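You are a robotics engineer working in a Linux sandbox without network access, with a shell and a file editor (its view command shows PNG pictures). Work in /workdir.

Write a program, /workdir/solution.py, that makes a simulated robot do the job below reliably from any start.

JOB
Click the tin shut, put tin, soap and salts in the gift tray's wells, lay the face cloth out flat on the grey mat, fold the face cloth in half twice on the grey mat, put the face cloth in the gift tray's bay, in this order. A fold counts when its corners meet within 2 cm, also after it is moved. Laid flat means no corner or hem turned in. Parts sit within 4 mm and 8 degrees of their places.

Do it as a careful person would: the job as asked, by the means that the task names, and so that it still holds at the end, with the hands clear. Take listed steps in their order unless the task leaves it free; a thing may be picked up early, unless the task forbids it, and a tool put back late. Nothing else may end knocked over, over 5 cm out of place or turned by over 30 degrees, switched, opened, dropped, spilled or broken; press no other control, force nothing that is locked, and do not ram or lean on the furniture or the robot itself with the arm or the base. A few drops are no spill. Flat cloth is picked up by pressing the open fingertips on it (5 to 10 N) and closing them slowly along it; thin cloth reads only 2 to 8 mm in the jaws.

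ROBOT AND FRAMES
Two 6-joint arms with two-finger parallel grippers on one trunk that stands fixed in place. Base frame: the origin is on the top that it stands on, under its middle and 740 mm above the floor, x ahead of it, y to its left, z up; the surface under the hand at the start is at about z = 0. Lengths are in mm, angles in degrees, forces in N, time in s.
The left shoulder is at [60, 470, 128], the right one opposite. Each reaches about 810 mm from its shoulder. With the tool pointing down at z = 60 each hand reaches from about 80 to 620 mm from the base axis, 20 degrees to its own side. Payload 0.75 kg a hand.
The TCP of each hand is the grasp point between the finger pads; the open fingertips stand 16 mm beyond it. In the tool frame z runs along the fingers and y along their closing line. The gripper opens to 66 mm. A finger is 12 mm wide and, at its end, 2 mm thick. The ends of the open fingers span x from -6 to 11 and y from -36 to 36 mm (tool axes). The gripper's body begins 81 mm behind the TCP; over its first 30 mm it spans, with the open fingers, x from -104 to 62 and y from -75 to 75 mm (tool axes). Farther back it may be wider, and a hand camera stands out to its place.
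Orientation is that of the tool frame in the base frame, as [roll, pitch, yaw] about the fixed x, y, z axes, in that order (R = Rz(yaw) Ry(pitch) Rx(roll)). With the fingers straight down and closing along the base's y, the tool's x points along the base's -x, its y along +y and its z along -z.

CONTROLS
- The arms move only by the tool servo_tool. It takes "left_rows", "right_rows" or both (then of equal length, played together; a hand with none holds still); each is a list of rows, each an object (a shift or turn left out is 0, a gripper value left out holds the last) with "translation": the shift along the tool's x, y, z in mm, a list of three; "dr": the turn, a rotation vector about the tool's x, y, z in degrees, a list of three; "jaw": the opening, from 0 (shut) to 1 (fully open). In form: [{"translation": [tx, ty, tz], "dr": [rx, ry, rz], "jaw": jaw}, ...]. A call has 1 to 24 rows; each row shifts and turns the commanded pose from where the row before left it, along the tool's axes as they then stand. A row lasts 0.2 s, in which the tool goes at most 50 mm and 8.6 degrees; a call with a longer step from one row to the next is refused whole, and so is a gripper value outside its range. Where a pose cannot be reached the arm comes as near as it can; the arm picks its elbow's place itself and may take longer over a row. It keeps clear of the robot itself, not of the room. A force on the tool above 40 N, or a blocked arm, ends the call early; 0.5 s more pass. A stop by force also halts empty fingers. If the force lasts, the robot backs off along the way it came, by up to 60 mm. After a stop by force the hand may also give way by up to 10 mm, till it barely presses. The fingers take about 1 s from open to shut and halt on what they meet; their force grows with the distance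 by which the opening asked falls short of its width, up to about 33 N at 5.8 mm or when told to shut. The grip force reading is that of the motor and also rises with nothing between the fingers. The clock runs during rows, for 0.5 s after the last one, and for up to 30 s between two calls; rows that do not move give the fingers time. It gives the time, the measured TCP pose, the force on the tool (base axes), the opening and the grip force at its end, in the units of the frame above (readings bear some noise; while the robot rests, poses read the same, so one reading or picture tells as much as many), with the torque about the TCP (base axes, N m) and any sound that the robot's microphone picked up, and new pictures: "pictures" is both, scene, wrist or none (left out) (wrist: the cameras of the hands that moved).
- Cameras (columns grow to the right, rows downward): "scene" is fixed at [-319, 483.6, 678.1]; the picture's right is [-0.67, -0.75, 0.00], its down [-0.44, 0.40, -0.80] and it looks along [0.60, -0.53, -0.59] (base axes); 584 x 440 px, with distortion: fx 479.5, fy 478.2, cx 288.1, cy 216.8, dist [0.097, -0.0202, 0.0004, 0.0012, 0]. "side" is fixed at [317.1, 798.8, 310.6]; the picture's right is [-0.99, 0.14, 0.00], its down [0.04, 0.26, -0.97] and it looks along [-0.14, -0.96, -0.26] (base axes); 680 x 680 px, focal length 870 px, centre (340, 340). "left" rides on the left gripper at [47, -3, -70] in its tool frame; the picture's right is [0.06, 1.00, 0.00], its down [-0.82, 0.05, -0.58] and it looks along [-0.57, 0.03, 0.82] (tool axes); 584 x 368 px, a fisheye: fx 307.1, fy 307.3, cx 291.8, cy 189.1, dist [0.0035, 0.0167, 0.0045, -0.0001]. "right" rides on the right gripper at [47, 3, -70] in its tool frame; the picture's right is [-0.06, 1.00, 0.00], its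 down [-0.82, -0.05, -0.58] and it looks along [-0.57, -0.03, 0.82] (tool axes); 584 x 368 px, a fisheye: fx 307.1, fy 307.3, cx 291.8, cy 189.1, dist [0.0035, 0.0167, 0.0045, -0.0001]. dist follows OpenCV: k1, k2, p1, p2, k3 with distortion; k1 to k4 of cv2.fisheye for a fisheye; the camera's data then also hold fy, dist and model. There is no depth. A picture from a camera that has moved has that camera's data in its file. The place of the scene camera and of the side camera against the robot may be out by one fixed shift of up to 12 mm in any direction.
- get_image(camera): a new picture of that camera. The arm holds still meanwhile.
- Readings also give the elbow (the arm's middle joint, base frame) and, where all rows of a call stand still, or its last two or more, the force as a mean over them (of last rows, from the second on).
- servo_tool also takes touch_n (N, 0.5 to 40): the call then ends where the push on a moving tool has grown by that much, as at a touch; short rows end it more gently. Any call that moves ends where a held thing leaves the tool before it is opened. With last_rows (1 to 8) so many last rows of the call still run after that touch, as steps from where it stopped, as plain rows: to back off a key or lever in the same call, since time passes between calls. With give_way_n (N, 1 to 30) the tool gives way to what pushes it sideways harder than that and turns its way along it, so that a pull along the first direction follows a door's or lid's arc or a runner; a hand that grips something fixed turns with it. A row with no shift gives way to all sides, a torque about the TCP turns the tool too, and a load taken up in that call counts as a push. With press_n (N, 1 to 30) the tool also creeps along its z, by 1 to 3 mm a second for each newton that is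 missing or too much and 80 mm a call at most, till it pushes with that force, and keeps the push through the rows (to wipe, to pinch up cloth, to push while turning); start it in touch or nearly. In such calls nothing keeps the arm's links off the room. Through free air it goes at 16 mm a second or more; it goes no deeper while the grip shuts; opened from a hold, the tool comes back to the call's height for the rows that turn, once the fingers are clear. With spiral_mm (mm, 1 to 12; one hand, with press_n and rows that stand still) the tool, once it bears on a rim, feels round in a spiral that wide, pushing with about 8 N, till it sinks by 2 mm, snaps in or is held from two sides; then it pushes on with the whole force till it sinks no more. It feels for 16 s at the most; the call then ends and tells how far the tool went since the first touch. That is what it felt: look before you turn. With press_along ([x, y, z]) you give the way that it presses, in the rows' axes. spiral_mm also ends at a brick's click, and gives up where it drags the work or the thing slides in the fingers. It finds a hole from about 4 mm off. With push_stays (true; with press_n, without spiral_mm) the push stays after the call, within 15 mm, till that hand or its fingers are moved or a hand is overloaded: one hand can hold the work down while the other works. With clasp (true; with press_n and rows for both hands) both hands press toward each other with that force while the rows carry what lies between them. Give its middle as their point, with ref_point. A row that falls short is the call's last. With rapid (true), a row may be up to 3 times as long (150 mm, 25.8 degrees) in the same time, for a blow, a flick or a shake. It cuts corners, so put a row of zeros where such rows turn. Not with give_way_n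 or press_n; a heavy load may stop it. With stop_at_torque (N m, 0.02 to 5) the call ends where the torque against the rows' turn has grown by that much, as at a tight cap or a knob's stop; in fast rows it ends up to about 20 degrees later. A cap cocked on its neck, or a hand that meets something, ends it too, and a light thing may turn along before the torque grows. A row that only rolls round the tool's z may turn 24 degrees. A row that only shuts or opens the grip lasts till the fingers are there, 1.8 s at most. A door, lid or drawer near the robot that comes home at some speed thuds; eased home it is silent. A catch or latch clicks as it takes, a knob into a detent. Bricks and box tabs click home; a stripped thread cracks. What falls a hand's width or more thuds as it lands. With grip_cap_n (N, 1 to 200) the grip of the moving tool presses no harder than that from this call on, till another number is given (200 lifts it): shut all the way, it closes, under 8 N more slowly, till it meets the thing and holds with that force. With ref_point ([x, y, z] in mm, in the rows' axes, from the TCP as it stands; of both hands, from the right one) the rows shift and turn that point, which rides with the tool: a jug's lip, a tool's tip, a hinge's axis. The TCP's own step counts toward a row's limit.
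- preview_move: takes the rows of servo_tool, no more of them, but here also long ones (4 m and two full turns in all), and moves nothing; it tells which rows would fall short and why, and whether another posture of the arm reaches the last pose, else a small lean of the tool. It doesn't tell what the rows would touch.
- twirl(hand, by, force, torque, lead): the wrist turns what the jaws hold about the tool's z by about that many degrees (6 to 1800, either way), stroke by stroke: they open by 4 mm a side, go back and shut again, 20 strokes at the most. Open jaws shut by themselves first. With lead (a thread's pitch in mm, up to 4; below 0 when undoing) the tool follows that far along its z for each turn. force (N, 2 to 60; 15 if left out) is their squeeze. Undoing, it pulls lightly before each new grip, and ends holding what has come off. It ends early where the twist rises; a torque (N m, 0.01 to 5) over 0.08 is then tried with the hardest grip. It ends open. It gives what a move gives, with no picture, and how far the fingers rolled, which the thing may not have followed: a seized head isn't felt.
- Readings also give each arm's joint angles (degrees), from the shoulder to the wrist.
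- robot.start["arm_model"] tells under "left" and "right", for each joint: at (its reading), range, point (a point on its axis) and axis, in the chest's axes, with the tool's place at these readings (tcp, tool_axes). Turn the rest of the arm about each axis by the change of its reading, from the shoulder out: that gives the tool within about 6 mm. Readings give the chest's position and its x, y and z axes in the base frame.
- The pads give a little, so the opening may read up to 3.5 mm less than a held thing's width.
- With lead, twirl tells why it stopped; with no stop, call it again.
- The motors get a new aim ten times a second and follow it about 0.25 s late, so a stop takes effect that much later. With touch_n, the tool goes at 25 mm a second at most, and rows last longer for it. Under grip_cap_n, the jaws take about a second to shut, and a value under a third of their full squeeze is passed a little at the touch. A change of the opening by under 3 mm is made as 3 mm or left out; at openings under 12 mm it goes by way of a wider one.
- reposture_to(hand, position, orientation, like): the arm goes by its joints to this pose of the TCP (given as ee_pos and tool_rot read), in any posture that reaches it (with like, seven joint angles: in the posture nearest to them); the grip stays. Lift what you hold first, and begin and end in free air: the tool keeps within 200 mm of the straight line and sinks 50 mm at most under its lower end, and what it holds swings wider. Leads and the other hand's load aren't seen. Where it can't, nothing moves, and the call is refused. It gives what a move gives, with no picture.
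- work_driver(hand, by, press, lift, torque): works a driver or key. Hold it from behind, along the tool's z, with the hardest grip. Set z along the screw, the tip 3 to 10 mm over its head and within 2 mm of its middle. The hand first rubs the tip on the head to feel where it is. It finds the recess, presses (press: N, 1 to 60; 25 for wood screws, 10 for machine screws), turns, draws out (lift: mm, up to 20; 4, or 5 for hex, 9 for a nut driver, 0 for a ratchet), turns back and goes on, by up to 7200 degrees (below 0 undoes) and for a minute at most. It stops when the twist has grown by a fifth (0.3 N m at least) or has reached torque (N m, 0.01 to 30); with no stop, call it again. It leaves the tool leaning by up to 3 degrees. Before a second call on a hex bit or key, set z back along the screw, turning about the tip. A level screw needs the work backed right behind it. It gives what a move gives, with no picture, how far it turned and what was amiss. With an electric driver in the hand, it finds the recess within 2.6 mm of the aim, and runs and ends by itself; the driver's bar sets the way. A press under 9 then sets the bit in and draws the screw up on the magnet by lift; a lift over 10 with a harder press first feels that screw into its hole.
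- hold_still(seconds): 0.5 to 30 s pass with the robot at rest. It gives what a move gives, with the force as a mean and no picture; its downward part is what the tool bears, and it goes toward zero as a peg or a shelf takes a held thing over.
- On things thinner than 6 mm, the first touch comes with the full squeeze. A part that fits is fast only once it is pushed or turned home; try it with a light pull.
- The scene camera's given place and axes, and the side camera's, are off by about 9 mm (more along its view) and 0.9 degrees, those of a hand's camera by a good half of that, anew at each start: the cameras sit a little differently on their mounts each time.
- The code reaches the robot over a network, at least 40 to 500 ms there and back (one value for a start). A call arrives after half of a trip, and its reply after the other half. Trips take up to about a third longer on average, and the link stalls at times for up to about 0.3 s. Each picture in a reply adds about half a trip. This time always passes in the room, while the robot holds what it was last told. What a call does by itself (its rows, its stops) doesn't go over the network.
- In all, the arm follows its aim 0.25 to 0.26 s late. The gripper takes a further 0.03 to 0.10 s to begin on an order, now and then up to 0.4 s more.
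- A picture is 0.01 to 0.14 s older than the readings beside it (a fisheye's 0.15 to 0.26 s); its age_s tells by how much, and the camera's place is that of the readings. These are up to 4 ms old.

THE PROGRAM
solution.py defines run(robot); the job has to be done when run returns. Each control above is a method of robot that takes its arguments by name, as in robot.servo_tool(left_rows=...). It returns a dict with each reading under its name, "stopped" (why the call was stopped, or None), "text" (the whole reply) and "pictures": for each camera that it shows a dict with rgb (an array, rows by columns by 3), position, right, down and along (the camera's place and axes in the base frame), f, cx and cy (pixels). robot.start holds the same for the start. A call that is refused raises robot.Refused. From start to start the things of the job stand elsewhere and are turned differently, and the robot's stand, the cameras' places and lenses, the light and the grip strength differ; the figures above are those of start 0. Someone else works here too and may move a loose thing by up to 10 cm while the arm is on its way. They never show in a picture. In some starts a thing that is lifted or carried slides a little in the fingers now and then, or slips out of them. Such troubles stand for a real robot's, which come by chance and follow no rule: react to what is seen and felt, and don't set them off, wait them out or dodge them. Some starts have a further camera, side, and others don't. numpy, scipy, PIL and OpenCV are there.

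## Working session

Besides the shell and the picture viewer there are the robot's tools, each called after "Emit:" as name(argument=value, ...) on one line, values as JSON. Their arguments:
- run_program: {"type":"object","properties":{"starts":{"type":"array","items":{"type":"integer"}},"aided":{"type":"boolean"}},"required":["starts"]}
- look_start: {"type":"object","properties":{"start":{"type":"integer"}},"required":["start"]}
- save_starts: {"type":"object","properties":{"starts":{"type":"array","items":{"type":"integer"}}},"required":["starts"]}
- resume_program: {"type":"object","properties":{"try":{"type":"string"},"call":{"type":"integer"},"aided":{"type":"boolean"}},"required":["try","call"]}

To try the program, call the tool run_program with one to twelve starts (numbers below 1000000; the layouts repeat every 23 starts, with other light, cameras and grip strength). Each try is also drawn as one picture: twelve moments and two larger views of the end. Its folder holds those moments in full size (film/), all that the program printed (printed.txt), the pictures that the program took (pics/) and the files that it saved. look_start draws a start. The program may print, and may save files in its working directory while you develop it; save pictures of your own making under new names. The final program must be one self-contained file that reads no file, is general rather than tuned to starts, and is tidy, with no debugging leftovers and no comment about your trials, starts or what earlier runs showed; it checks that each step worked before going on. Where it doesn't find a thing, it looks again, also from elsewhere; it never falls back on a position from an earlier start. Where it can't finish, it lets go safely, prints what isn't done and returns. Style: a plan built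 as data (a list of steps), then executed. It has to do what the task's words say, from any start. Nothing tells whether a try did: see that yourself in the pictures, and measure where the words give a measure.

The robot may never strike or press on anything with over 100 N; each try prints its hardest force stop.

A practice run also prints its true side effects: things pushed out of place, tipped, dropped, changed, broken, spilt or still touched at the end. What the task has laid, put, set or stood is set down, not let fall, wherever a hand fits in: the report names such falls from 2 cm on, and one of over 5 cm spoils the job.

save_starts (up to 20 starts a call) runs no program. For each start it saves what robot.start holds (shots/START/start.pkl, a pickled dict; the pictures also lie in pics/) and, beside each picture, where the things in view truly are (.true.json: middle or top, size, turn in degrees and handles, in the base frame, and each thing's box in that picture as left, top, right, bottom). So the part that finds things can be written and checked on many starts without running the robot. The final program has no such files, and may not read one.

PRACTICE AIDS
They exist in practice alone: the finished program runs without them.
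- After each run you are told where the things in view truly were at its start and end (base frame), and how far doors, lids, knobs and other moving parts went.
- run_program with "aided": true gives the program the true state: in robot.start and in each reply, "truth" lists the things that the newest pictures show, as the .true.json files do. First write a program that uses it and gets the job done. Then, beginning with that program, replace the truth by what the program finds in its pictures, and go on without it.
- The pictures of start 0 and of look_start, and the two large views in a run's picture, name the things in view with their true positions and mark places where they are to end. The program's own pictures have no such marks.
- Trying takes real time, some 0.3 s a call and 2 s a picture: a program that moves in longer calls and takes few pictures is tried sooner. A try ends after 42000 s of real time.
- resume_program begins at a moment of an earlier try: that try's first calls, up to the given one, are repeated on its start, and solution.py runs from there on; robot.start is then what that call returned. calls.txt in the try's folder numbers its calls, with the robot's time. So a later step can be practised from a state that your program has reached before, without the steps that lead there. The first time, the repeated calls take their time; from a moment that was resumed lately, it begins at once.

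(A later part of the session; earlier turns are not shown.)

View /workdir/tmp/m1.png

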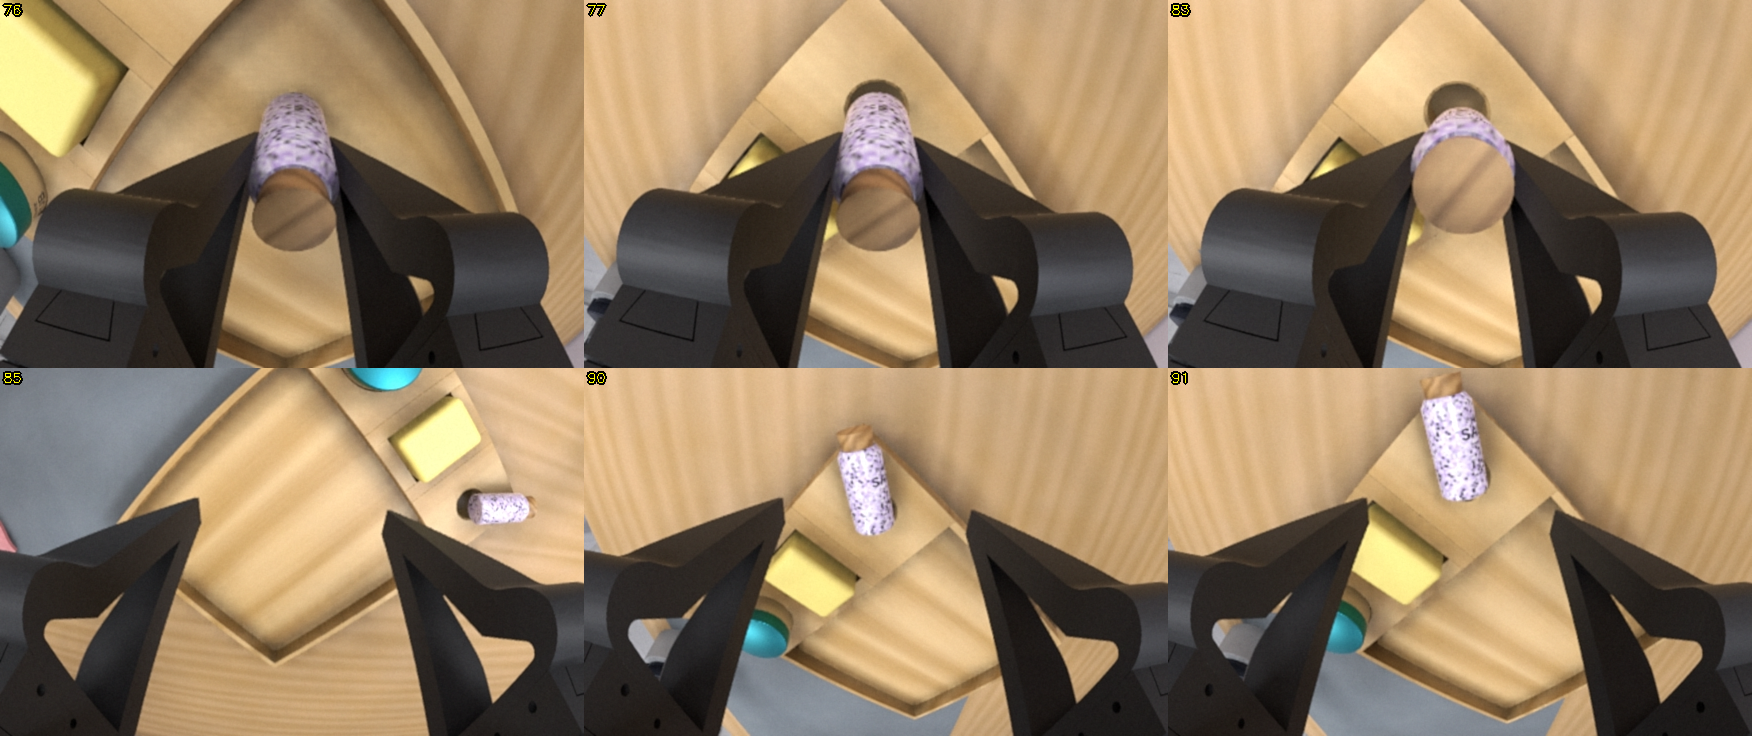

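```bash
cd /workdir; wc -l src/*.py; cat src/g_packer.py
```

```text
   291 src/a_base.py
    86 src/b_rig.py
   229 src/c_edges.py
   250 src/d_world.py
   174 src/e_cloth_view.py
   148 src/f_parts_view.py
   368 src/g_packer.py
   276 src/h_hands.py
   297 src/i_folder.py
    59 src/z_plan.py
  2178 total


# ---------------------------------------------------------------- handling tin, lid, soap and salts

class Hold:
    """A part in the jaws: its frame in the tool's, and how the camera saw it when it was taken."""

    def __init__(self, part, local, seen):
        self.part, self.local, self.seen = part, local, seen

    def pose(self, foot, yaw):
        """The hand's pose that has the part's foot at this point."""
        pose = stance(foot, foot[2], yaw)
        pose[:3] += foot - (tool_frame(pose) @ self.local)[:3, 3]
        return pose


class Packer:
    """The left hand's work with the small parts."""

    VIEWS = ((270, 60, -5), (270, -60, -5), (330, 150, -15), (330, -130, -15), (400, 0, -25), (400, 120, -30))

    def __init__(self, world):
        self.world, self.rig, self.arm = world, world.rig, world.rig.left
        self.places = {}
        self.seated = set()

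    # ------------------------------------------------------------ seeing

    def ground(self, point):
        """The height of what a part would stand on at a point; None far from the tray."""
        local = carry(inverse(self.world.tray), raised(point, 0))
        if outside_box(local, (0, 0), TRAY_SIZE) > 0:
            return 0.0 if norm(local) < 350 and norm(point[:2]) > 65 else None
        return BAY_FLOOR if outside_box(local, BAY_CENTRE, BAY_SIZE) < 0 else TRAY_TOP

    def well(self, part):
        centre, depth = WELLS[part]
        return self.world.tray @ flat_frame(*centre, 0, TRAY_TOP - depth)

    def picture(self, hold=None, search=False):
        """The newest picture; the tray's place is brought up to date from it."""
        camera = self.world.camera(self.arm)
        places = dict(self.places)
        if hold:
            places[hold.part] = self.arm.true_tool() @ hold.local
        hidden = sum(cover(camera, carry(place, part.bulk)) for part, place in places.items()) > 0
        self.tray_seen = self.world.follow_tray(camera, hidden, search)
        self.places.update({part: self.well(part) for part in self.seated})
        return camera

    def spot(self, part, camera, hold=None, least=0.55):
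        """Update a part's place from a picture if it shows better than `least`; its score then, else 0."""
        view = PartView(part, camera)
        if hold:
            view.clear &= ~ndimage.binary_dilation(hold.part.colour(camera.rgb) > 0.3, iterations=3)
        place, score = view.near(self.places[part]) if part in self.places else (None, 0.0)
        if score < 0.8:
            elsewhere = view.search(self.ground)
            place, score = elsewhere if elsewhere[1] > score + 0.12 else (place, score)
        print("   spot", part.name, "%.2f" % score, None if place is None else carry(inverse(self.world.tray), place[:3, 3]))  # DEBUG
        if score <= least:
            return 0.0
        self.places[part] = place
        return score

    def find(self, *parts):
        """Look over the tray, from further places if need be, till all these parts have shown well."""
        scores = dict.fromkeys(parts, 0.55)
        for distance, twist, tilt in self.VIEWS:
            if self.world.look(self.arm, carry(self.world.tray, raised(BAY_CENTRE, 0)), distance, twist, tilt):
                camera = self.picture(search=True)
                for part in {*self.places, *parts} - self.seated if self.tray_seen else ():
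                    least = scores.get(part, 0.8)
                    scores[part] = self.spot(part, camera, least=min(least, 0.85)) or least
< truncated lines 135-149 >
...--- planning

    def finger_room(self, part, pose, opening):
        """How far the opened fingers stay from the other parts and from the tray's walls."""
        fingers = pose[:2] + np.outer([-1, 1], across(heading(pose[3]))) * (opening / 2 + 3)
        room = [norm(fingers - place[:2, 3]).min() - other.radius - 6 - 0.3 * (place[2, 3] + other.height - pose[2])
                for other, place in self.places.items()
                if other is not part and place[2, 3] + other.height > pose[2] - 3
                and norm(place[:2, 3] - pose[:2]) > 15]
        if pose[2] < TRAY_TOP + 1.5:
            local = carry(inverse(self.world.tray), raised(fingers, 0))
            walls = np.maximum(-outside_box(local, BAY_CENTRE, BAY_SIZE), outside_box(local, (0, 0), TRAY_SIZE))
            room.append(walls.min() - 7)
        return min(room + [10.0])

    def best_stance(self, part, place, opening, goal=None):
        """The hand's pose for a part at `place` that also suits `goal`; a round part is not turned on the way."""
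        goal = place if goal is None else goal
        spin = 0 if part.round else wrap(bearing(goal[:, 1]) - bearing(place[:, 1]), 180)
        over_walls = np.clip(TRAY_TOP + 2 - place[2, 3], part.grip_height, max(part.height - 8, part.grip_height))
        choices = []
        for more in range(0, 360, 15 if part.round else 180):
            yaw = self.arm.facing(place[:2, 3], bearing(place[:, 1]) + more)
            for height in {part.grip_height, over_walls}:
                first, last = (stance(spot[:2, 3], spot[2, 3] + height, yaw + turned)
                               for spot, turned in ((place, 0), (goal, spin)))
                room = min(self.finger_room(part, first, opening), self.finger_room(part, last, part.width + 12))
                choices.append((abs(yaw + spin / 2 - self.arm.outward(first)) / 60 + height / 4 - room, first, last))
        for _, first, last in sorted(choices, key=lambda choice: choice[0]):
            if self.world.can_stand(self.arm, first, 20) and self.world.can_stand(self.arm, last, 20):
                return first
        if goal is place:
            raise Trouble(part.name + " is out of reach")
        return self.best_stance(part, place, opening)

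    def route(self, hold, start, end):
        """A path of poses that keeps the held part and the fingers clear of the other parts."""
        foot = min((tool_frame(pose) @ hold.local)[2, 3] for pose in (start, end))
        tall = [(other, place) for other, place in self.places.items() if place[2, 3] + other.height > foot - 4]
        reach = max(hold.part.radius, hold.part.width / 2 + 12) + 5
        for side in sorted(range(-120, 121, 20), key=abs):
            middle = shifted((start + end) / 2, across(unit(end[:2] - start[:2])) * side)
            if self.world.can_stand(self.arm, middle) and all(
                    distance_to_leg(place[:2, 3], a[:2], b[:2]) > other.radius + reach
                    for other, place in tall for a, b in ((start, middle), (middle, end))):
                return [start, middle, end]
        rise = max([place[2, 3] + other.height + 8 - foot for other, place in tall] + [0])
        return [shifted(start, up=rise), shifted(end, up=rise), end]

    def free_spot(self, part):
        """The place in the bay that is farthest from its walls and from the other parts."""
        def room(place):
            walls = -outside_box(carry(inverse(self.world.tray), place[:3, 3]), BAY_CENTRE, BAY_SIZE)
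            return min([walls] + [norm(other[:2, 3] - place[:2, 3]) - 30
                                  for key, other in self.places.items() if key is not part])
        return max((self.world.tray @ flat_frame(BAY_CENTRE[0] + x, BAY_CENTRE[1] + y, 0, BAY_FLOOR)
                    for x in range(-50, 51, 25) for y in range(-50, 51, 25)), key=room)

    # ------------------------------------------------------------ acting

    def rise(self, jaw=None):
        pose = self.arm.goal
        self.rig.go(self.arm, shifted(pose, up=max(95 - pose[2], 30)), speed=120, jaw=jaw)

    def pick(self, part, goal=None):
        """Take a part after two close looks at it; None if it is not where it was or is not held."""
        arm, opening = self.arm, min(part.width + 20, FULL_GAP)
        grasp = self.best_stance(part, self.places[part], opening, goal)
        top = self.places[part][2, 3] + part.height
        hover = shifted(grasp, heading(grasp[3]) * (-35 if part is SALTS else 0), max(85, top + 25) - grasp[2])
        self.world.travel(arm, hover, height=95, jaw=FULL_GAP, rest=2, pictures="wrist")
        for close in (False, True):
            before = self.places[part]
            if (not self.spot(part, self.picture(), least=0.4)
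                    or norm((self.places[part] - before)[:2, 3]) > (4 if close else 15)):
                self.rise()
                return None
            place = self.places[part]
            grasp[:2] = place[:2, 3]
            if not part.round:
                grasp[3] += wrap(bearing(place[:, 1]) - grasp[3], 180)
            if not close:
                self.rig.go(arm, shifted(grasp, up=top + 9 - grasp[2]), speed=90, rest=2, pictures="wrist")
        self.rig.lower(arm, grasp, (10, 4.5, 0), jaw=opening)
        self.rig.stay([arm], 3, jaw=0, pictures="wrist")
        local = inverse(arm.true_tool()) @ flat_frame(*place[:2, 3], arm.pose()[3] + 90, place[2, 3])
        local[1, 3] = 0
        seen = self.in_jaws(part, local)
        if seen is None:
            self.let_go(part)
            return None
        del self.places[part]
        return Hold(part, seen if norm((seen - local)[:3, 3]) > 6 else local, seen)

    def let_go(self, part):
        self.rig.stay([self.arm], jaw=min(part.width + 12, FULL_GAP))
        self.rise()

    def bring(self, hold, place, rim, aside=0.0):
        """Carry the held part over `place`, or `aside` of it, a little above `rim`; False if it is lost."""
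        arm, part, now = self.arm, hold.part, self.arm.goal
        yaw = now[3] + (0 if part.round else wrap(bearing(place[:, 1]) - now[3], 180))
        seated = hold.pose(place[:3, 3], yaw)
        if not self.world.can_stand(arm, seated) or self.finger_room(part, seated, part.width + 12) < 0:
            yaw = self.best_stance(part, place, part.width + 12)[3]
        point = place[:2, 3] + heading(yaw) * aside
        tops = [other[2, 3] + key.height - 6 for key, other in self.places.items()
                if aside and norm(other[:2, 3] - point) < key.radius + part.radius + 15]
        end = hold.pose(raised(point, max(rim, TRAY_TOP, *tops) + 14), yaw)
        start = shifted(now, up=max(end[2] - now[2], 0))
        return self.rig.go(arm, start, *self.route(hold, start, end), speed=90, rest=2, pictures="wrist")

    def slide(self, hold):
        """Allow for what the part has slid in the jaws; how far it slid, or None if it is gone."""
        seen = self.in_jaws(hold.part, hold.seen) if self.arm.side in self.rig.reply["pictures"] else None
        if seen is None:
            return None
        slid = (seen - hold.seen)[:3, 3] * [1, 0, 1]
        if norm(slid) > 1.2:
            hold.local, hold.seen = frame(slid) @ hold.local, seen
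        return norm(slid)

    def feel_in(self, hold, place, rim):
        """Lower the part into a seat, circling lightly on its rim; True if it got down to `place`."""
        arm = self.arm
        yaw = arm.goal[3] + (0 if hold.part.round else wrap(bearing(place[:, 1]) - arm.goal[3], 180))
        mouth, depth = hold.pose(raised(place[:2, 3], rim), yaw), rim - place[2, 3]
        circles = [shifted(mouth, heading(45 * k) * (1.2 + 0.11 * k), -2 - 0.09 * k) for k in range(16)]
        if not (self.rig.lower(arm, mouth, (9.5, 5.5, 2)) and self.rig.play(
                {arm: [mouth] + [shifted(mouth, up=-2)] * 2 + circles + [shifted(mouth, up=-5)] * 3})):
            return False
        print("   felt", arm.pose() - mouth, arm.force)  # DEBUG
        if arm.pose()[2] > mouth[2] - 2.2:
            return False
        mouth[:2] = (mouth[:2] + arm.pose()[:2]) / 2
        self.rig.lower(arm, mouth, (-depth,))
        print("   down", arm.pose() - mouth, arm.force)  # DEBUG
        return arm.pose()[2] < mouth[2] - depth + 2.5

    def set_down(self, hold):
        """Put the held part back on the bay's floor."""
        place = self.free_spot(hold.part)
        if self.bring(hold, place, TRAY_TOP) and self.slide(hold) is not None:
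            self.rig.lower(self.arm, hold.pose(place[:3, 3], self.arm.goal[3]), (6, -1))
        self.places[hold.part] = place
        self.let_go(hold.part)

    def seat(self, part):
        """The frame that a part is to get to, and the height of the rim round it."""
        if part is LID:
            tin = self.places[TIN]
            return tin @ frame([0, 0, TIN.height - 6.5]), tin[2, 3] + TIN.height
        return self.well(part), TRAY_TOP

    def deliver(self, part):
        """Carry a part into its seat, which is looked at once more on the way, and let it go."""
        hold = self.pick(part, self.seat(part)[0])
        if hold is None:
            return False
        touched = False
        for _ in range(4):
            place, rim = self.seat(part)
            self.bring(hold, place, rim, 40 if part is LID else 0)
            slid = self.slide(hold)
            if slid is None:
                self.rise(jaw=FULL_GAP)
                return False
            camera = self.picture(hold, search=True)
            if not (self.spot(TIN, camera, hold) if part is LID else self.tray_seen) or (touched and slid > 2.5):
                break
            if norm((self.seat(part)[0] - place)[:2, 3]) > 10:
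                continue
            place, rim = self.seat(part)
            if part is LID and not (self.bring(hold, place, rim) and self.slide(hold) is not None):
                continue
            if self.feel_in(hold, place, rim):
                self.let_go(part)
                if part is not LID:
                    self.places[part] = place
                return True
            touched = True
        self.set_down(hold)
        return False

    # ------------------------------------------------------------ the steps

    def press_lid(self):
        """Press the lid home with shut fingers, harder till it snaps."""
        arm, place = self.arm, self.places[SHUT_TIN]
        touch = stance(place[:2, 3], place[2, 3] + SHUT_TIN.height + 2, arm.goal[3])
        self.world.travel(arm, shifted(touch, up=25), jaw=0, rest=4)
        self.rig.lower(arm, touch, (8, 2))
        snaps = self.rig.snaps
        for force in (14, 30):
            if self.rig.snaps == snaps:
                self.rig.stay([arm], 12, press_n=force)
        self.rise()

    def shut_tin(self):
        self.find(TIN, LID, SOAP, SALTS)
        for _ in range(5):
            snaps = self.rig.snaps
            if self.deliver(LID):
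                self.places[SHUT_TIN] = self.places.pop(TIN)
                if self.rig.snaps == snaps:
                    self.press_lid()
                if self.rig.snaps > snaps:
                    return
                self.places[TIN] = self.places.pop(SHUT_TIN)
                self.places[LID] = self.places[TIN] @ frame([0, 0, TIN.height - 4])
                hold = self.pick(LID)
                if hold:
                    self.set_down(hold)
            self.find(TIN, LID)
        raise Trouble("the tin did not click shut")

    def sits_in_well(self, part):
        """Whether a close look shows the part down in its well."""
        for _ in range(2):
            pose = self.best_stance(part, self.well(part), 0)
            self.world.travel(self.arm, stance(pose[:2] - heading(pose[3]) * 30, 100, pose[3]), height=100,
                              jaw=FULL_GAP, rest=2, pictures="wrist")
            before = self.world.tray
            camera = self.picture(search=True)
            if norm((self.world.tray - before)[:2, 3]) < 10:
                break
        place, score = PartView(part.sunk(WELLS[part][1]), camera).near(self.well(part), rises=True)
        off = inverse(self.well(part)) @ place
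        print("!  sits", part.name, "%.2f" % score, off[:3, 3], "%.1f" % bearing(off[:, 0]))  # DEBUG
        return score > 0.55 and norm(off[:2, 3]) < 5 and off[2, 3] < 0.65 * WELLS[part][1]

    def find_tray(self):
        for distance, twist, tilt in self.VIEWS:
            if self.world.look(self.arm, self.world.tray[:2, 3], distance + 40, twist, tilt):
                self.picture(search=True)
                if self.tray_seen:
                    return
        raise Trouble("the gift tray could not be found")

    def wall_grip(self, shift):
        """A pose astride the bay's wall, as nearly in line with the tray's middle and the shift as may be."""
        tray, half = self.world.tray, np.array(TRAY_SIZE) / 2 - 3
        spots = [((side * half[0], y), 90) for side in (-1, 1) for y in range(-115, 11, 25)]
        spots += [((x, -half[1]), 0) for x in range(-75, 76, 25)]
        spots = [(carry(tray, raised(local, 0))[:2], bearing(tray[:, 0]) + yaw) for local, yaw in spots]
        for point, yaw in sorted(spots, key=lambda spot: abs((spot[0] - tray[:2, 3]) @ across(shift))):
            pose = stance(point, BAY_FLOOR + 7, self.arm.facing(point, yaw, 180))
            if all(self.world.can_stand(self.arm, shifted(pose, share * shift), 30) for share in (0, 1)):
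                return pose
        raise Trouble("the gift tray's wall is out of reach")

    def slide_tray(self, point):
        """Slide the tray by its wall till its middle is at that point."""
        for _ in range(4):
            self.find_tray()
            shift = point - self.world.tray[:2, 3]
            print("!  tray off", shift, "%.1f" % bearing(self.world.tray[:, 0]))  # DEBUG
            if norm(shift) < 12:
                return
            pose = self.wall_grip(shift)
            self.world.travel(self.arm, shifted(pose, up=45), jaw=26, rest=3)
            if self.rig.lower(self.arm, pose, (18, 0)):
                self.rig.stay([self.arm], 3, jaw=0)
                if self.arm.gap > 2 and self.rig.go(self.arm, shifted(pose, shift + unit(shift) * 9), speed=50):
                    self.world.places[TRAY] = frame(raised(shift, 0)) @ self.world.tray
                self.rig.stay([self.arm], 2, jaw=24)
            self.rise()
        raise Trouble("the gift tray would not slide")

    def fill_well(self, part):
        for attempt in range(6):
            if attempt or part not in self.places:
                self.find(part)
            over_well = norm((self.places[part] - self.well(part))[:2, 3]) < 8
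            if over_well and self.sits_in_well(part) or self.deliver(part) and self.sits_in_well(part):
                self.seated.add(part)
                return
            print("! again", part.name)  # DEBUG
        raise Trouble(part.name + " did not go into the well")
```

```bash
cd /workdir; cat src/i_folder.py
```

```text
# ---------------------------------------------------------------- laying out, folding and packing the cloth

class Folder:
    """The steps with the face cloth."""

    SKEW, OVER_RIGHT, OVER_LEFT, ASIDE, FOLDED_X = 7.4, 4.5, -6.5, 2.5, 150.0
    LIFTING = ((3, 40), (22, 97), (62, 159), (80, 212))
    LAYING = ((133, 204), (133, 146), (119, 115), (80, 75), (40, 35), (14, 9), (0, 0))

    def __init__(self, world, packer):
        self.world, self.packer, self.hands = world, packer, Hands(world)
        self.left, self.right = world.arms
        self.tray_home = self.goal = self.view = None
        self.folds = 0

    # ------------------------------------------------------------ room on the mat

    def tray_edge(self):
        """How far to the right the tray reaches."""
        return carry(self.world.tray, raised(box_corners((0, 0), TRAY_SIZE), 0))[:, 1].min()

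    def make_room(self):
        """Choose the cloth's place on the mat, and slide the tray off it if need be."""
        mat, slack = self.world.mat[:2, 3], (np.array(MAT_SIZE) - CLOTH_SIDE) / 2 - 14
        beside = self.tray_edge() - CLOTH_SIDE / 2 - 18
        self.goal = np.clip([215, beside if -186 < beside < -150 else -150], mat - slack, mat + slack)
        lack = self.goal[1] - beside
        if lack > 3:
            self.tray_home = self.world.tray[:2, 3] if self.tray_home is None else self.tray_home
            self.packer.slide_tray(self.world.tray[:2, 3] + [0, lack + 25])

    def put_tray_back(self):
        if self.tray_home is not None:
            self.packer.slide_tray(self.tray_home)

    # ------------------------------------------------------------ seeing

    def find(self, point=None, height=CLOTH_HEIGHT, scale=1.0, first=None):
        """Look at the cloth where it is expected, else all over the table."""
        spots = [(self.right, self.goal + offset) for offset in ([80, -280], [0, 0], [220, -100], [120, -450])]
        spots += [(self.left, self.world.tray[:2, 3]), (self.left, np.array([400.0, 150.0]))]
        for arm, spot in ([] if point is None else [(first or self.right, point)]) + spots:
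            self.view = self.hands.view(arm, spot, height, scale)
            if self.view is not None:
                return self.view
            scale = 1.0
        raise Trouble("the face cloth could not be found")

    def lies_flat(self):
        sheet = Sheet(self.view.outline)
        print("!  sheet %.2f" % (self.view.area / CLOTH_SIDE ** 2), sheet.sides.round(), "%.1f" % sheet.misfit, self.view.whole, tell(self))  # DEBUG
        return self.view.whole and sheet.misfit < 13 and np.abs(sheet.sides - CLOTH_SIDE).max() < 12

    def lies_as_strip(self):
        strip = Sheet(self.view.outline)
        print("!  strip", strip.sides.round(), "%.1f" % strip.misfit)  # DEBUG
        return strip.misfit < 24 and 115 < strip.size[0] < 165 and 260 < strip.size[1] < 310

    def lies_as_square(self):
        square = Sheet(self.view.outline)
        print("!  square", square.sides.round(), "%.1f" % square.misfit)  # DEBUG
        return square.misfit < 28 and 110 < square.size.min() and square.size.max() < 170

    def lies_in_bay(self):
        outline = carry(inverse(self.world.tray), raised(self.view.outline, 0))
        return np.percentile(outside_box(outline, BAY_CENTRE, BAY_SIZE), 95) < 6

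    def next_action(self):
        """Look at the cloth afresh and tell which action its state calls for."""
        self.find(None if self.view is None else self.view.middle, LAYER * 2 ** self.folds - 3)
        if self.folds == 2 and self.lies_in_bay():
            return self.put_tray_back
        if outside_box(carry(inverse(self.world.tray), raised(self.view.middle, 0)), (0, 0), TRAY_SIZE) < 0:
            raise Trouble("the face cloth lies across the gift tray")
        if self.folds == 2 and self.lies_as_square():
            return self.pack
        if self.folds and self.lies_as_strip():
            return self.fold_twice
        return self.lay_flat

    def clean_corners(self):
        corners = [corner for corner in self.view.corners() if corner.flaw < 6]
        print("   corners", [(c.point.round(), round(c.inward), round(float(c.flaw), 1)) for c in corners])  # DEBUG
        return corners

    def left_reaches(self, corner):
        return self.hands.leaned(self.left, stance(corner.inside(24), 0, -90), most=30) is not None

    def overhang(self, sheet):
        return outside_box(carry(inverse(self.world.mat), raised(sheet.corners, 0)), (0, 0), MAT_SIZE).max()

    # ------------------------------------------------------------ laying out

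    def draw_out(self):
        """Draw the heap by its best corner to the far left of the mat."""
        end = np.array([425.0, min(max(self.goal[1] + 115, -25), self.tray_edge() - 30)])
        corners = self.clean_corners()
        if corners:
            start = min(corners, key=lambda corner: corner.flaw + norm(corner.point - end) / 40).inside(22)
        else:
            start = self.view.front(unit(end - self.view.middle), 18)
        self.hands.slide({self.right: (start, end)})
        self.find(end + unit(start - end) * 150)

    def swing_round(self):
        """Draw the corner that is to lie near and left toward its place, which frees the corner next to it."""
        end = np.array([190.0, self.goal[1] + 115])
        start = min(self.clean_corners(), key=lambda corner: norm(corner.point - end)).inside(22)
        print("!  swing", start.round(), end.round())  # DEBUG
        self.hands.slide({self.right: (start, end)})
        self.find(self.goal + [60, -20])

    def near_hem(self):
        """Two neighbouring corners, left and right, by which both hands can draw the cloth to its place."""
        pairs = [(a, b) for a, b in product(self.clean_corners(), repeat=2)
                 if 200 < norm(a.point - b.point) < 295 and 62 < bearing(a.point - b.point) < 150
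                 and (self.view.middle - a.point) @ across(b.point - a.point) > 0 and self.left_reaches(a)]
        return min(pairs, default=None,
                   key=lambda pair: pair[0].flaw + pair[1].flaw + abs(bearing(pair[0].point - pair[1].point) - 90) / 3)

    def spread(self, hem):
        """Draw the hem taut and square to the mat, then toward the robot."""
        starts = [corner.inside(24) for corner in hem]
        ends = np.array([102.0, self.goal[1]]) + [[0, 133], [0, -128]]
        x = max(min(start[0] for start in starts) - 10, ends[0][0])
        self.hands.slide({arm: (start, np.array([x, end[1]]), end)
                          for arm, start, end in zip((self.left, self.right), starts, ends)})
        self.find(self.goal)

    def free_run(self, start, way, most):
        """How far a fingertip can draw the cloth that way before it nears the tray, the robot or the wall."""
        for length in range(0, int(most), 5):
            point = start + way * (length + 5)
            if (point[0] > 530 and way[0] > 0 or point[0] < (110 if point[1] > -130 else 40) and way[0] < 0
                    or point[1] > self.tray_edge() - 28 and way[1] > 0 or point[1] < -580 and way[1] < 0
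                    or not 175 < norm(point - self.right.base) < 660):
                return length
        return most

    def draw(self, way, length):
        start = self.view.front(way, 18)
        shift = way * self.free_run(start, way, length)
        print("!  draw", start.round(), shift.round())  # DEBUG
        self.hands.slide({self.right: (start, start + shift)})
        self.find(self.view.middle + shift)

    def move_by(self, shift):
        """Draw the flat cloth by a shift, or by as much of it as there is room for."""
        def gain(way):
            wanted = max(shift @ way, 0)
            return wanted ** 2 - (wanted - min(self.free_run(self.view.front(way, 18), way, wanted), wanted)) ** 2

        way = max((heading(bearing(shift) + more) for more in sorted(range(-60, 61, 15), key=abs)), key=gain)
        self.draw(way, shift @ way + 8)

    def unroll(self):
        """Draw the cloth away from what is turned under, which rolls out behind it."""
        square = self.view.full_square()
        rim = np.vstack([line_edge(a, b, 10)[:, :2] for a, b in zip(square, np.roll(square, -1, 0))] + [square])
        lack = np.maximum(outside_polygon(rim, self.view.outline), 0.1)
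        way = -unit(lack ** 2 @ (rim - square.mean(0)))
        length = 2 * lack.max() + 90
        short = length - self.free_run(self.view.front(way, 18), way, length)
        if short > 30:
            self.draw(-way, short)
        self.draw(way, length)

    def lay_flat(self):
        self.folds = 0
        self.find()
        for attempt in range(3):
            if self.view.area < (0.45 if attempt else 0.8) * CLOTH_SIDE ** 2:
                self.draw_out()
        self.smooth()

    def smooth(self):
        spread = False
        for attempt in range(8):
            if self.lies_flat():
                sheet = Sheet(self.view.outline)
                shift, askew = self.goal - sheet.middle, abs(bearing(sheet.ahead))
                print("!  place", shift.round(), round(askew), round(self.overhang(sheet)))  # DEBUG
                if askew < 11 and np.all(np.abs(shift) < [32, 22]) and self.overhang(sheet) < 3 * attempt + 2:
                    return
                if askew < 7:
                    self.move_by(shift)
                elif shift[0] < -45 and self.left_reaches(sheet.corner(2)):
                    self.spread((sheet.corner(2), sheet.corner(3)))
                else:
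                    self.move_by(shift + [90, 0])
            elif self.near_hem() and not spread:
                self.spread(self.near_hem())
                spread = True
            elif attempt == 0 and self.clean_corners():
                self.swing_round()
            else:
                self.unroll()
        raise Trouble("the face cloth would not lie flat")

    # ------------------------------------------------------------ folding

    def fold_once(self):
        """Turn the far hem over toward the robot, askew by what the second fold will take back."""
        sheet = Sheet(self.view.outline)
        far_right, far_left, near_left, near_right = sheet.corners
        side = unit(near_left - near_right)
        way, twist = across(side), math.degrees((self.OVER_LEFT - self.OVER_RIGHT) / CLOTH_SIDE)
        hems = [Hem(self.left, (far_left, far_right), (near_left, near_right), 25, 1,
                    side * self.SKEW + way * self.OVER_LEFT, twist),
                Hem(self.right, (far_right, far_left), (near_right, near_left), 25, 1,
                    side * self.SKEW + way * self.OVER_RIGHT, twist)]
        self.hands.turn_over(hems, self.FOLDED_X - min(near_left[0], near_right[0]) - Hem.DRAG)
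        self.folds = 1
        self.find(hems[0].lying - side * 140 - way * 70, 2 * LAYER - 3, 0.8)
        if not self.lies_as_strip():
            raise Trouble("the first fold's corners do not meet")

    def fold_twice(self):
        """Turn the strip's right end over onto its left end."""
        strip = Sheet(self.view.outline)
        far_right, far_left, near_left, near_right = strip.corners
        hem = Hem(self.right, (near_right, far_right), (near_left, far_left), 58, 2,
                  strip.ahead * self.ASIDE, length=strip.size[1])
        self.hands.turn_over([hem], min(near_left[1] + 70 - self.tray_edge(), near_right[1] + 335, 50))
        self.folds = 2
        self.hands.wipe(hem)
        self.find(hem.lying + (hem.along - hem.way) * 70, 3 * LAYER, 0.65)
        if not self.lies_as_square():
            raise Trouble("the second fold's corners do not meet")

    # ------------------------------------------------------------ packing

    def corner_grip(self, square):
        """A pose that pinches an open edge beside the four corners, and the way from there into the cloth."""
        corner, arm = square.corners[2], self.left
        legs = unit(square.corners[[1, 3]] - corner)
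        for side, tilt, flip in product((1, 0), sorted(range(-28, 29, 4), key=abs), (0, 180)):
            along, inward = legs[side], legs[1 - side]
            point = corner + along * 31 + inward * 19
            pose = swung(stance(point, 0, arm.facing(point, bearing(along) + flip), along * tilt), inward * 13)
            if all(self.hands.fits(arm, shifted(pose, up=up)) for up in (0, 60)):
                return pose, inward
        raise Trouble("the folded face cloth is out of reach")

    def way_into_bay(self, grip, diagonal, middle):
        """A path that lays the hanging cloth along a diagonal of the bay; `middle` is from the grip."""
        tray, choices = self.world.tray, []
        for quarter in range(4):
            spin = bearing(tray[:, 0]) + 45 + 90 * quarter - bearing(diagonal)
            turned = turn([0, 0, spin])[:2, :2]
            point = carry(tray, raised(BAY_CENTRE, 0))[:2] - turned @ middle
            end = stance(point, BAY_FLOOR + 13, self.left.facing(point, grip[3] + spin), turned @ grip[4:])
            wished = [shifted(end, turned @ diagonal * run, rise) for run, rise in self.LAYING]
            path = [self.hands.leaned(self.left, pose, most=21) for pose in wished]
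            if all(pose is not None for pose in path):
                choices.append((abs(end[3] - grip[3]) + 8 * norm(np.subtract(path, wished)[:, 4:]).max(), path))
        if not choices:
            raise Trouble("the bay is out of reach")
        return min(choices, key=lambda choice: choice[0])[1]

    def pack(self):
        """Take the folded cloth by its four corners, so that they stay together, and lay it in the bay."""
        hands, arm, square = self.hands, self.left, Sheet(self.view.outline)
        self.packer.find_tray()
        corner, diagonal = square.corners[2], unit(square.middle - square.corners[2])
        grip, inward = self.corner_grip(square)
        path = self.way_into_bay(grip, diagonal, square.middle - grip[:2] - inward * 15)
        self.world.park(self.right)
        self.world.travel(arm, shifted(grip, up=60), jaw=FULL_GAP, rest=2, pictures="wrist")
        seen = hands.close_view(arm, 2.5 * LAYER).corner_near(corner, unit(square.corners[[1, 3]] - corner) * 70)
        print("!  stack", grip.round(), None if seen is None else (seen - corner).round(1), uv(self, across(square.ahead), seen))  # DEBUG
        if seen is None:
            raise Trouble("the folded face cloth is not where it was")
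        grip = shifted(grip, seen - corner)
        hands.pinch({arm: grip}, 14, 6, FULL_GAP)
        print("!  took", arm.gap, (arm.pose() - grip)[:3].round(), tell(self))  # DEBUG
        hands.carry({arm: [hands.reach(arm, shifted(grip, diagonal * run, rise)) for run, rise in self.LIFTING]}, 90)
        print("!  hang", arm.gap, tell(self), path[0].round(), path[-1].round())  # DEBUG
        self.world.travel(arm, path[0], height=212, speed=120)
        hands.carry({arm: path[1:]}, 90)
        print("!  laid", arm.gap, tell(self))  # DEBUG
        hands.rig.stay([arm], 5, jaw=FULL_GAP)
        hands.rise([arm])
        T = turn([0, 0, path[-1][3] - grip[3]])[:2, :2]  # DEBUG
        print("!  free", tell(self, T @ across(square.ahead)))  # DEBUG
        self.find(carry(self.world.tray, raised(BAY_CENTRE, 0))[:2], BAY_FLOOR + 3 * LAYER, 0.65, arm)
        print("!  bay", tell(self, T @ across(square.ahead)), (carry(inverse(self.world.tray), raised(self.view.middle, 0))[:2] - BAY_CENTRE).round())  # DEBUG
        if not self.lies_in_bay():
            raise Trouble("the face cloth does not lie in the bay")

    def inspect(self):
        if not self.lies_as_square():
            self.find(self.view.middle, BAY_FLOOR + 3 * LAYER, 0.8, self.left)
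            if not self.lies_as_square():
                raise Trouble("the face cloth's corners have come apart")
```

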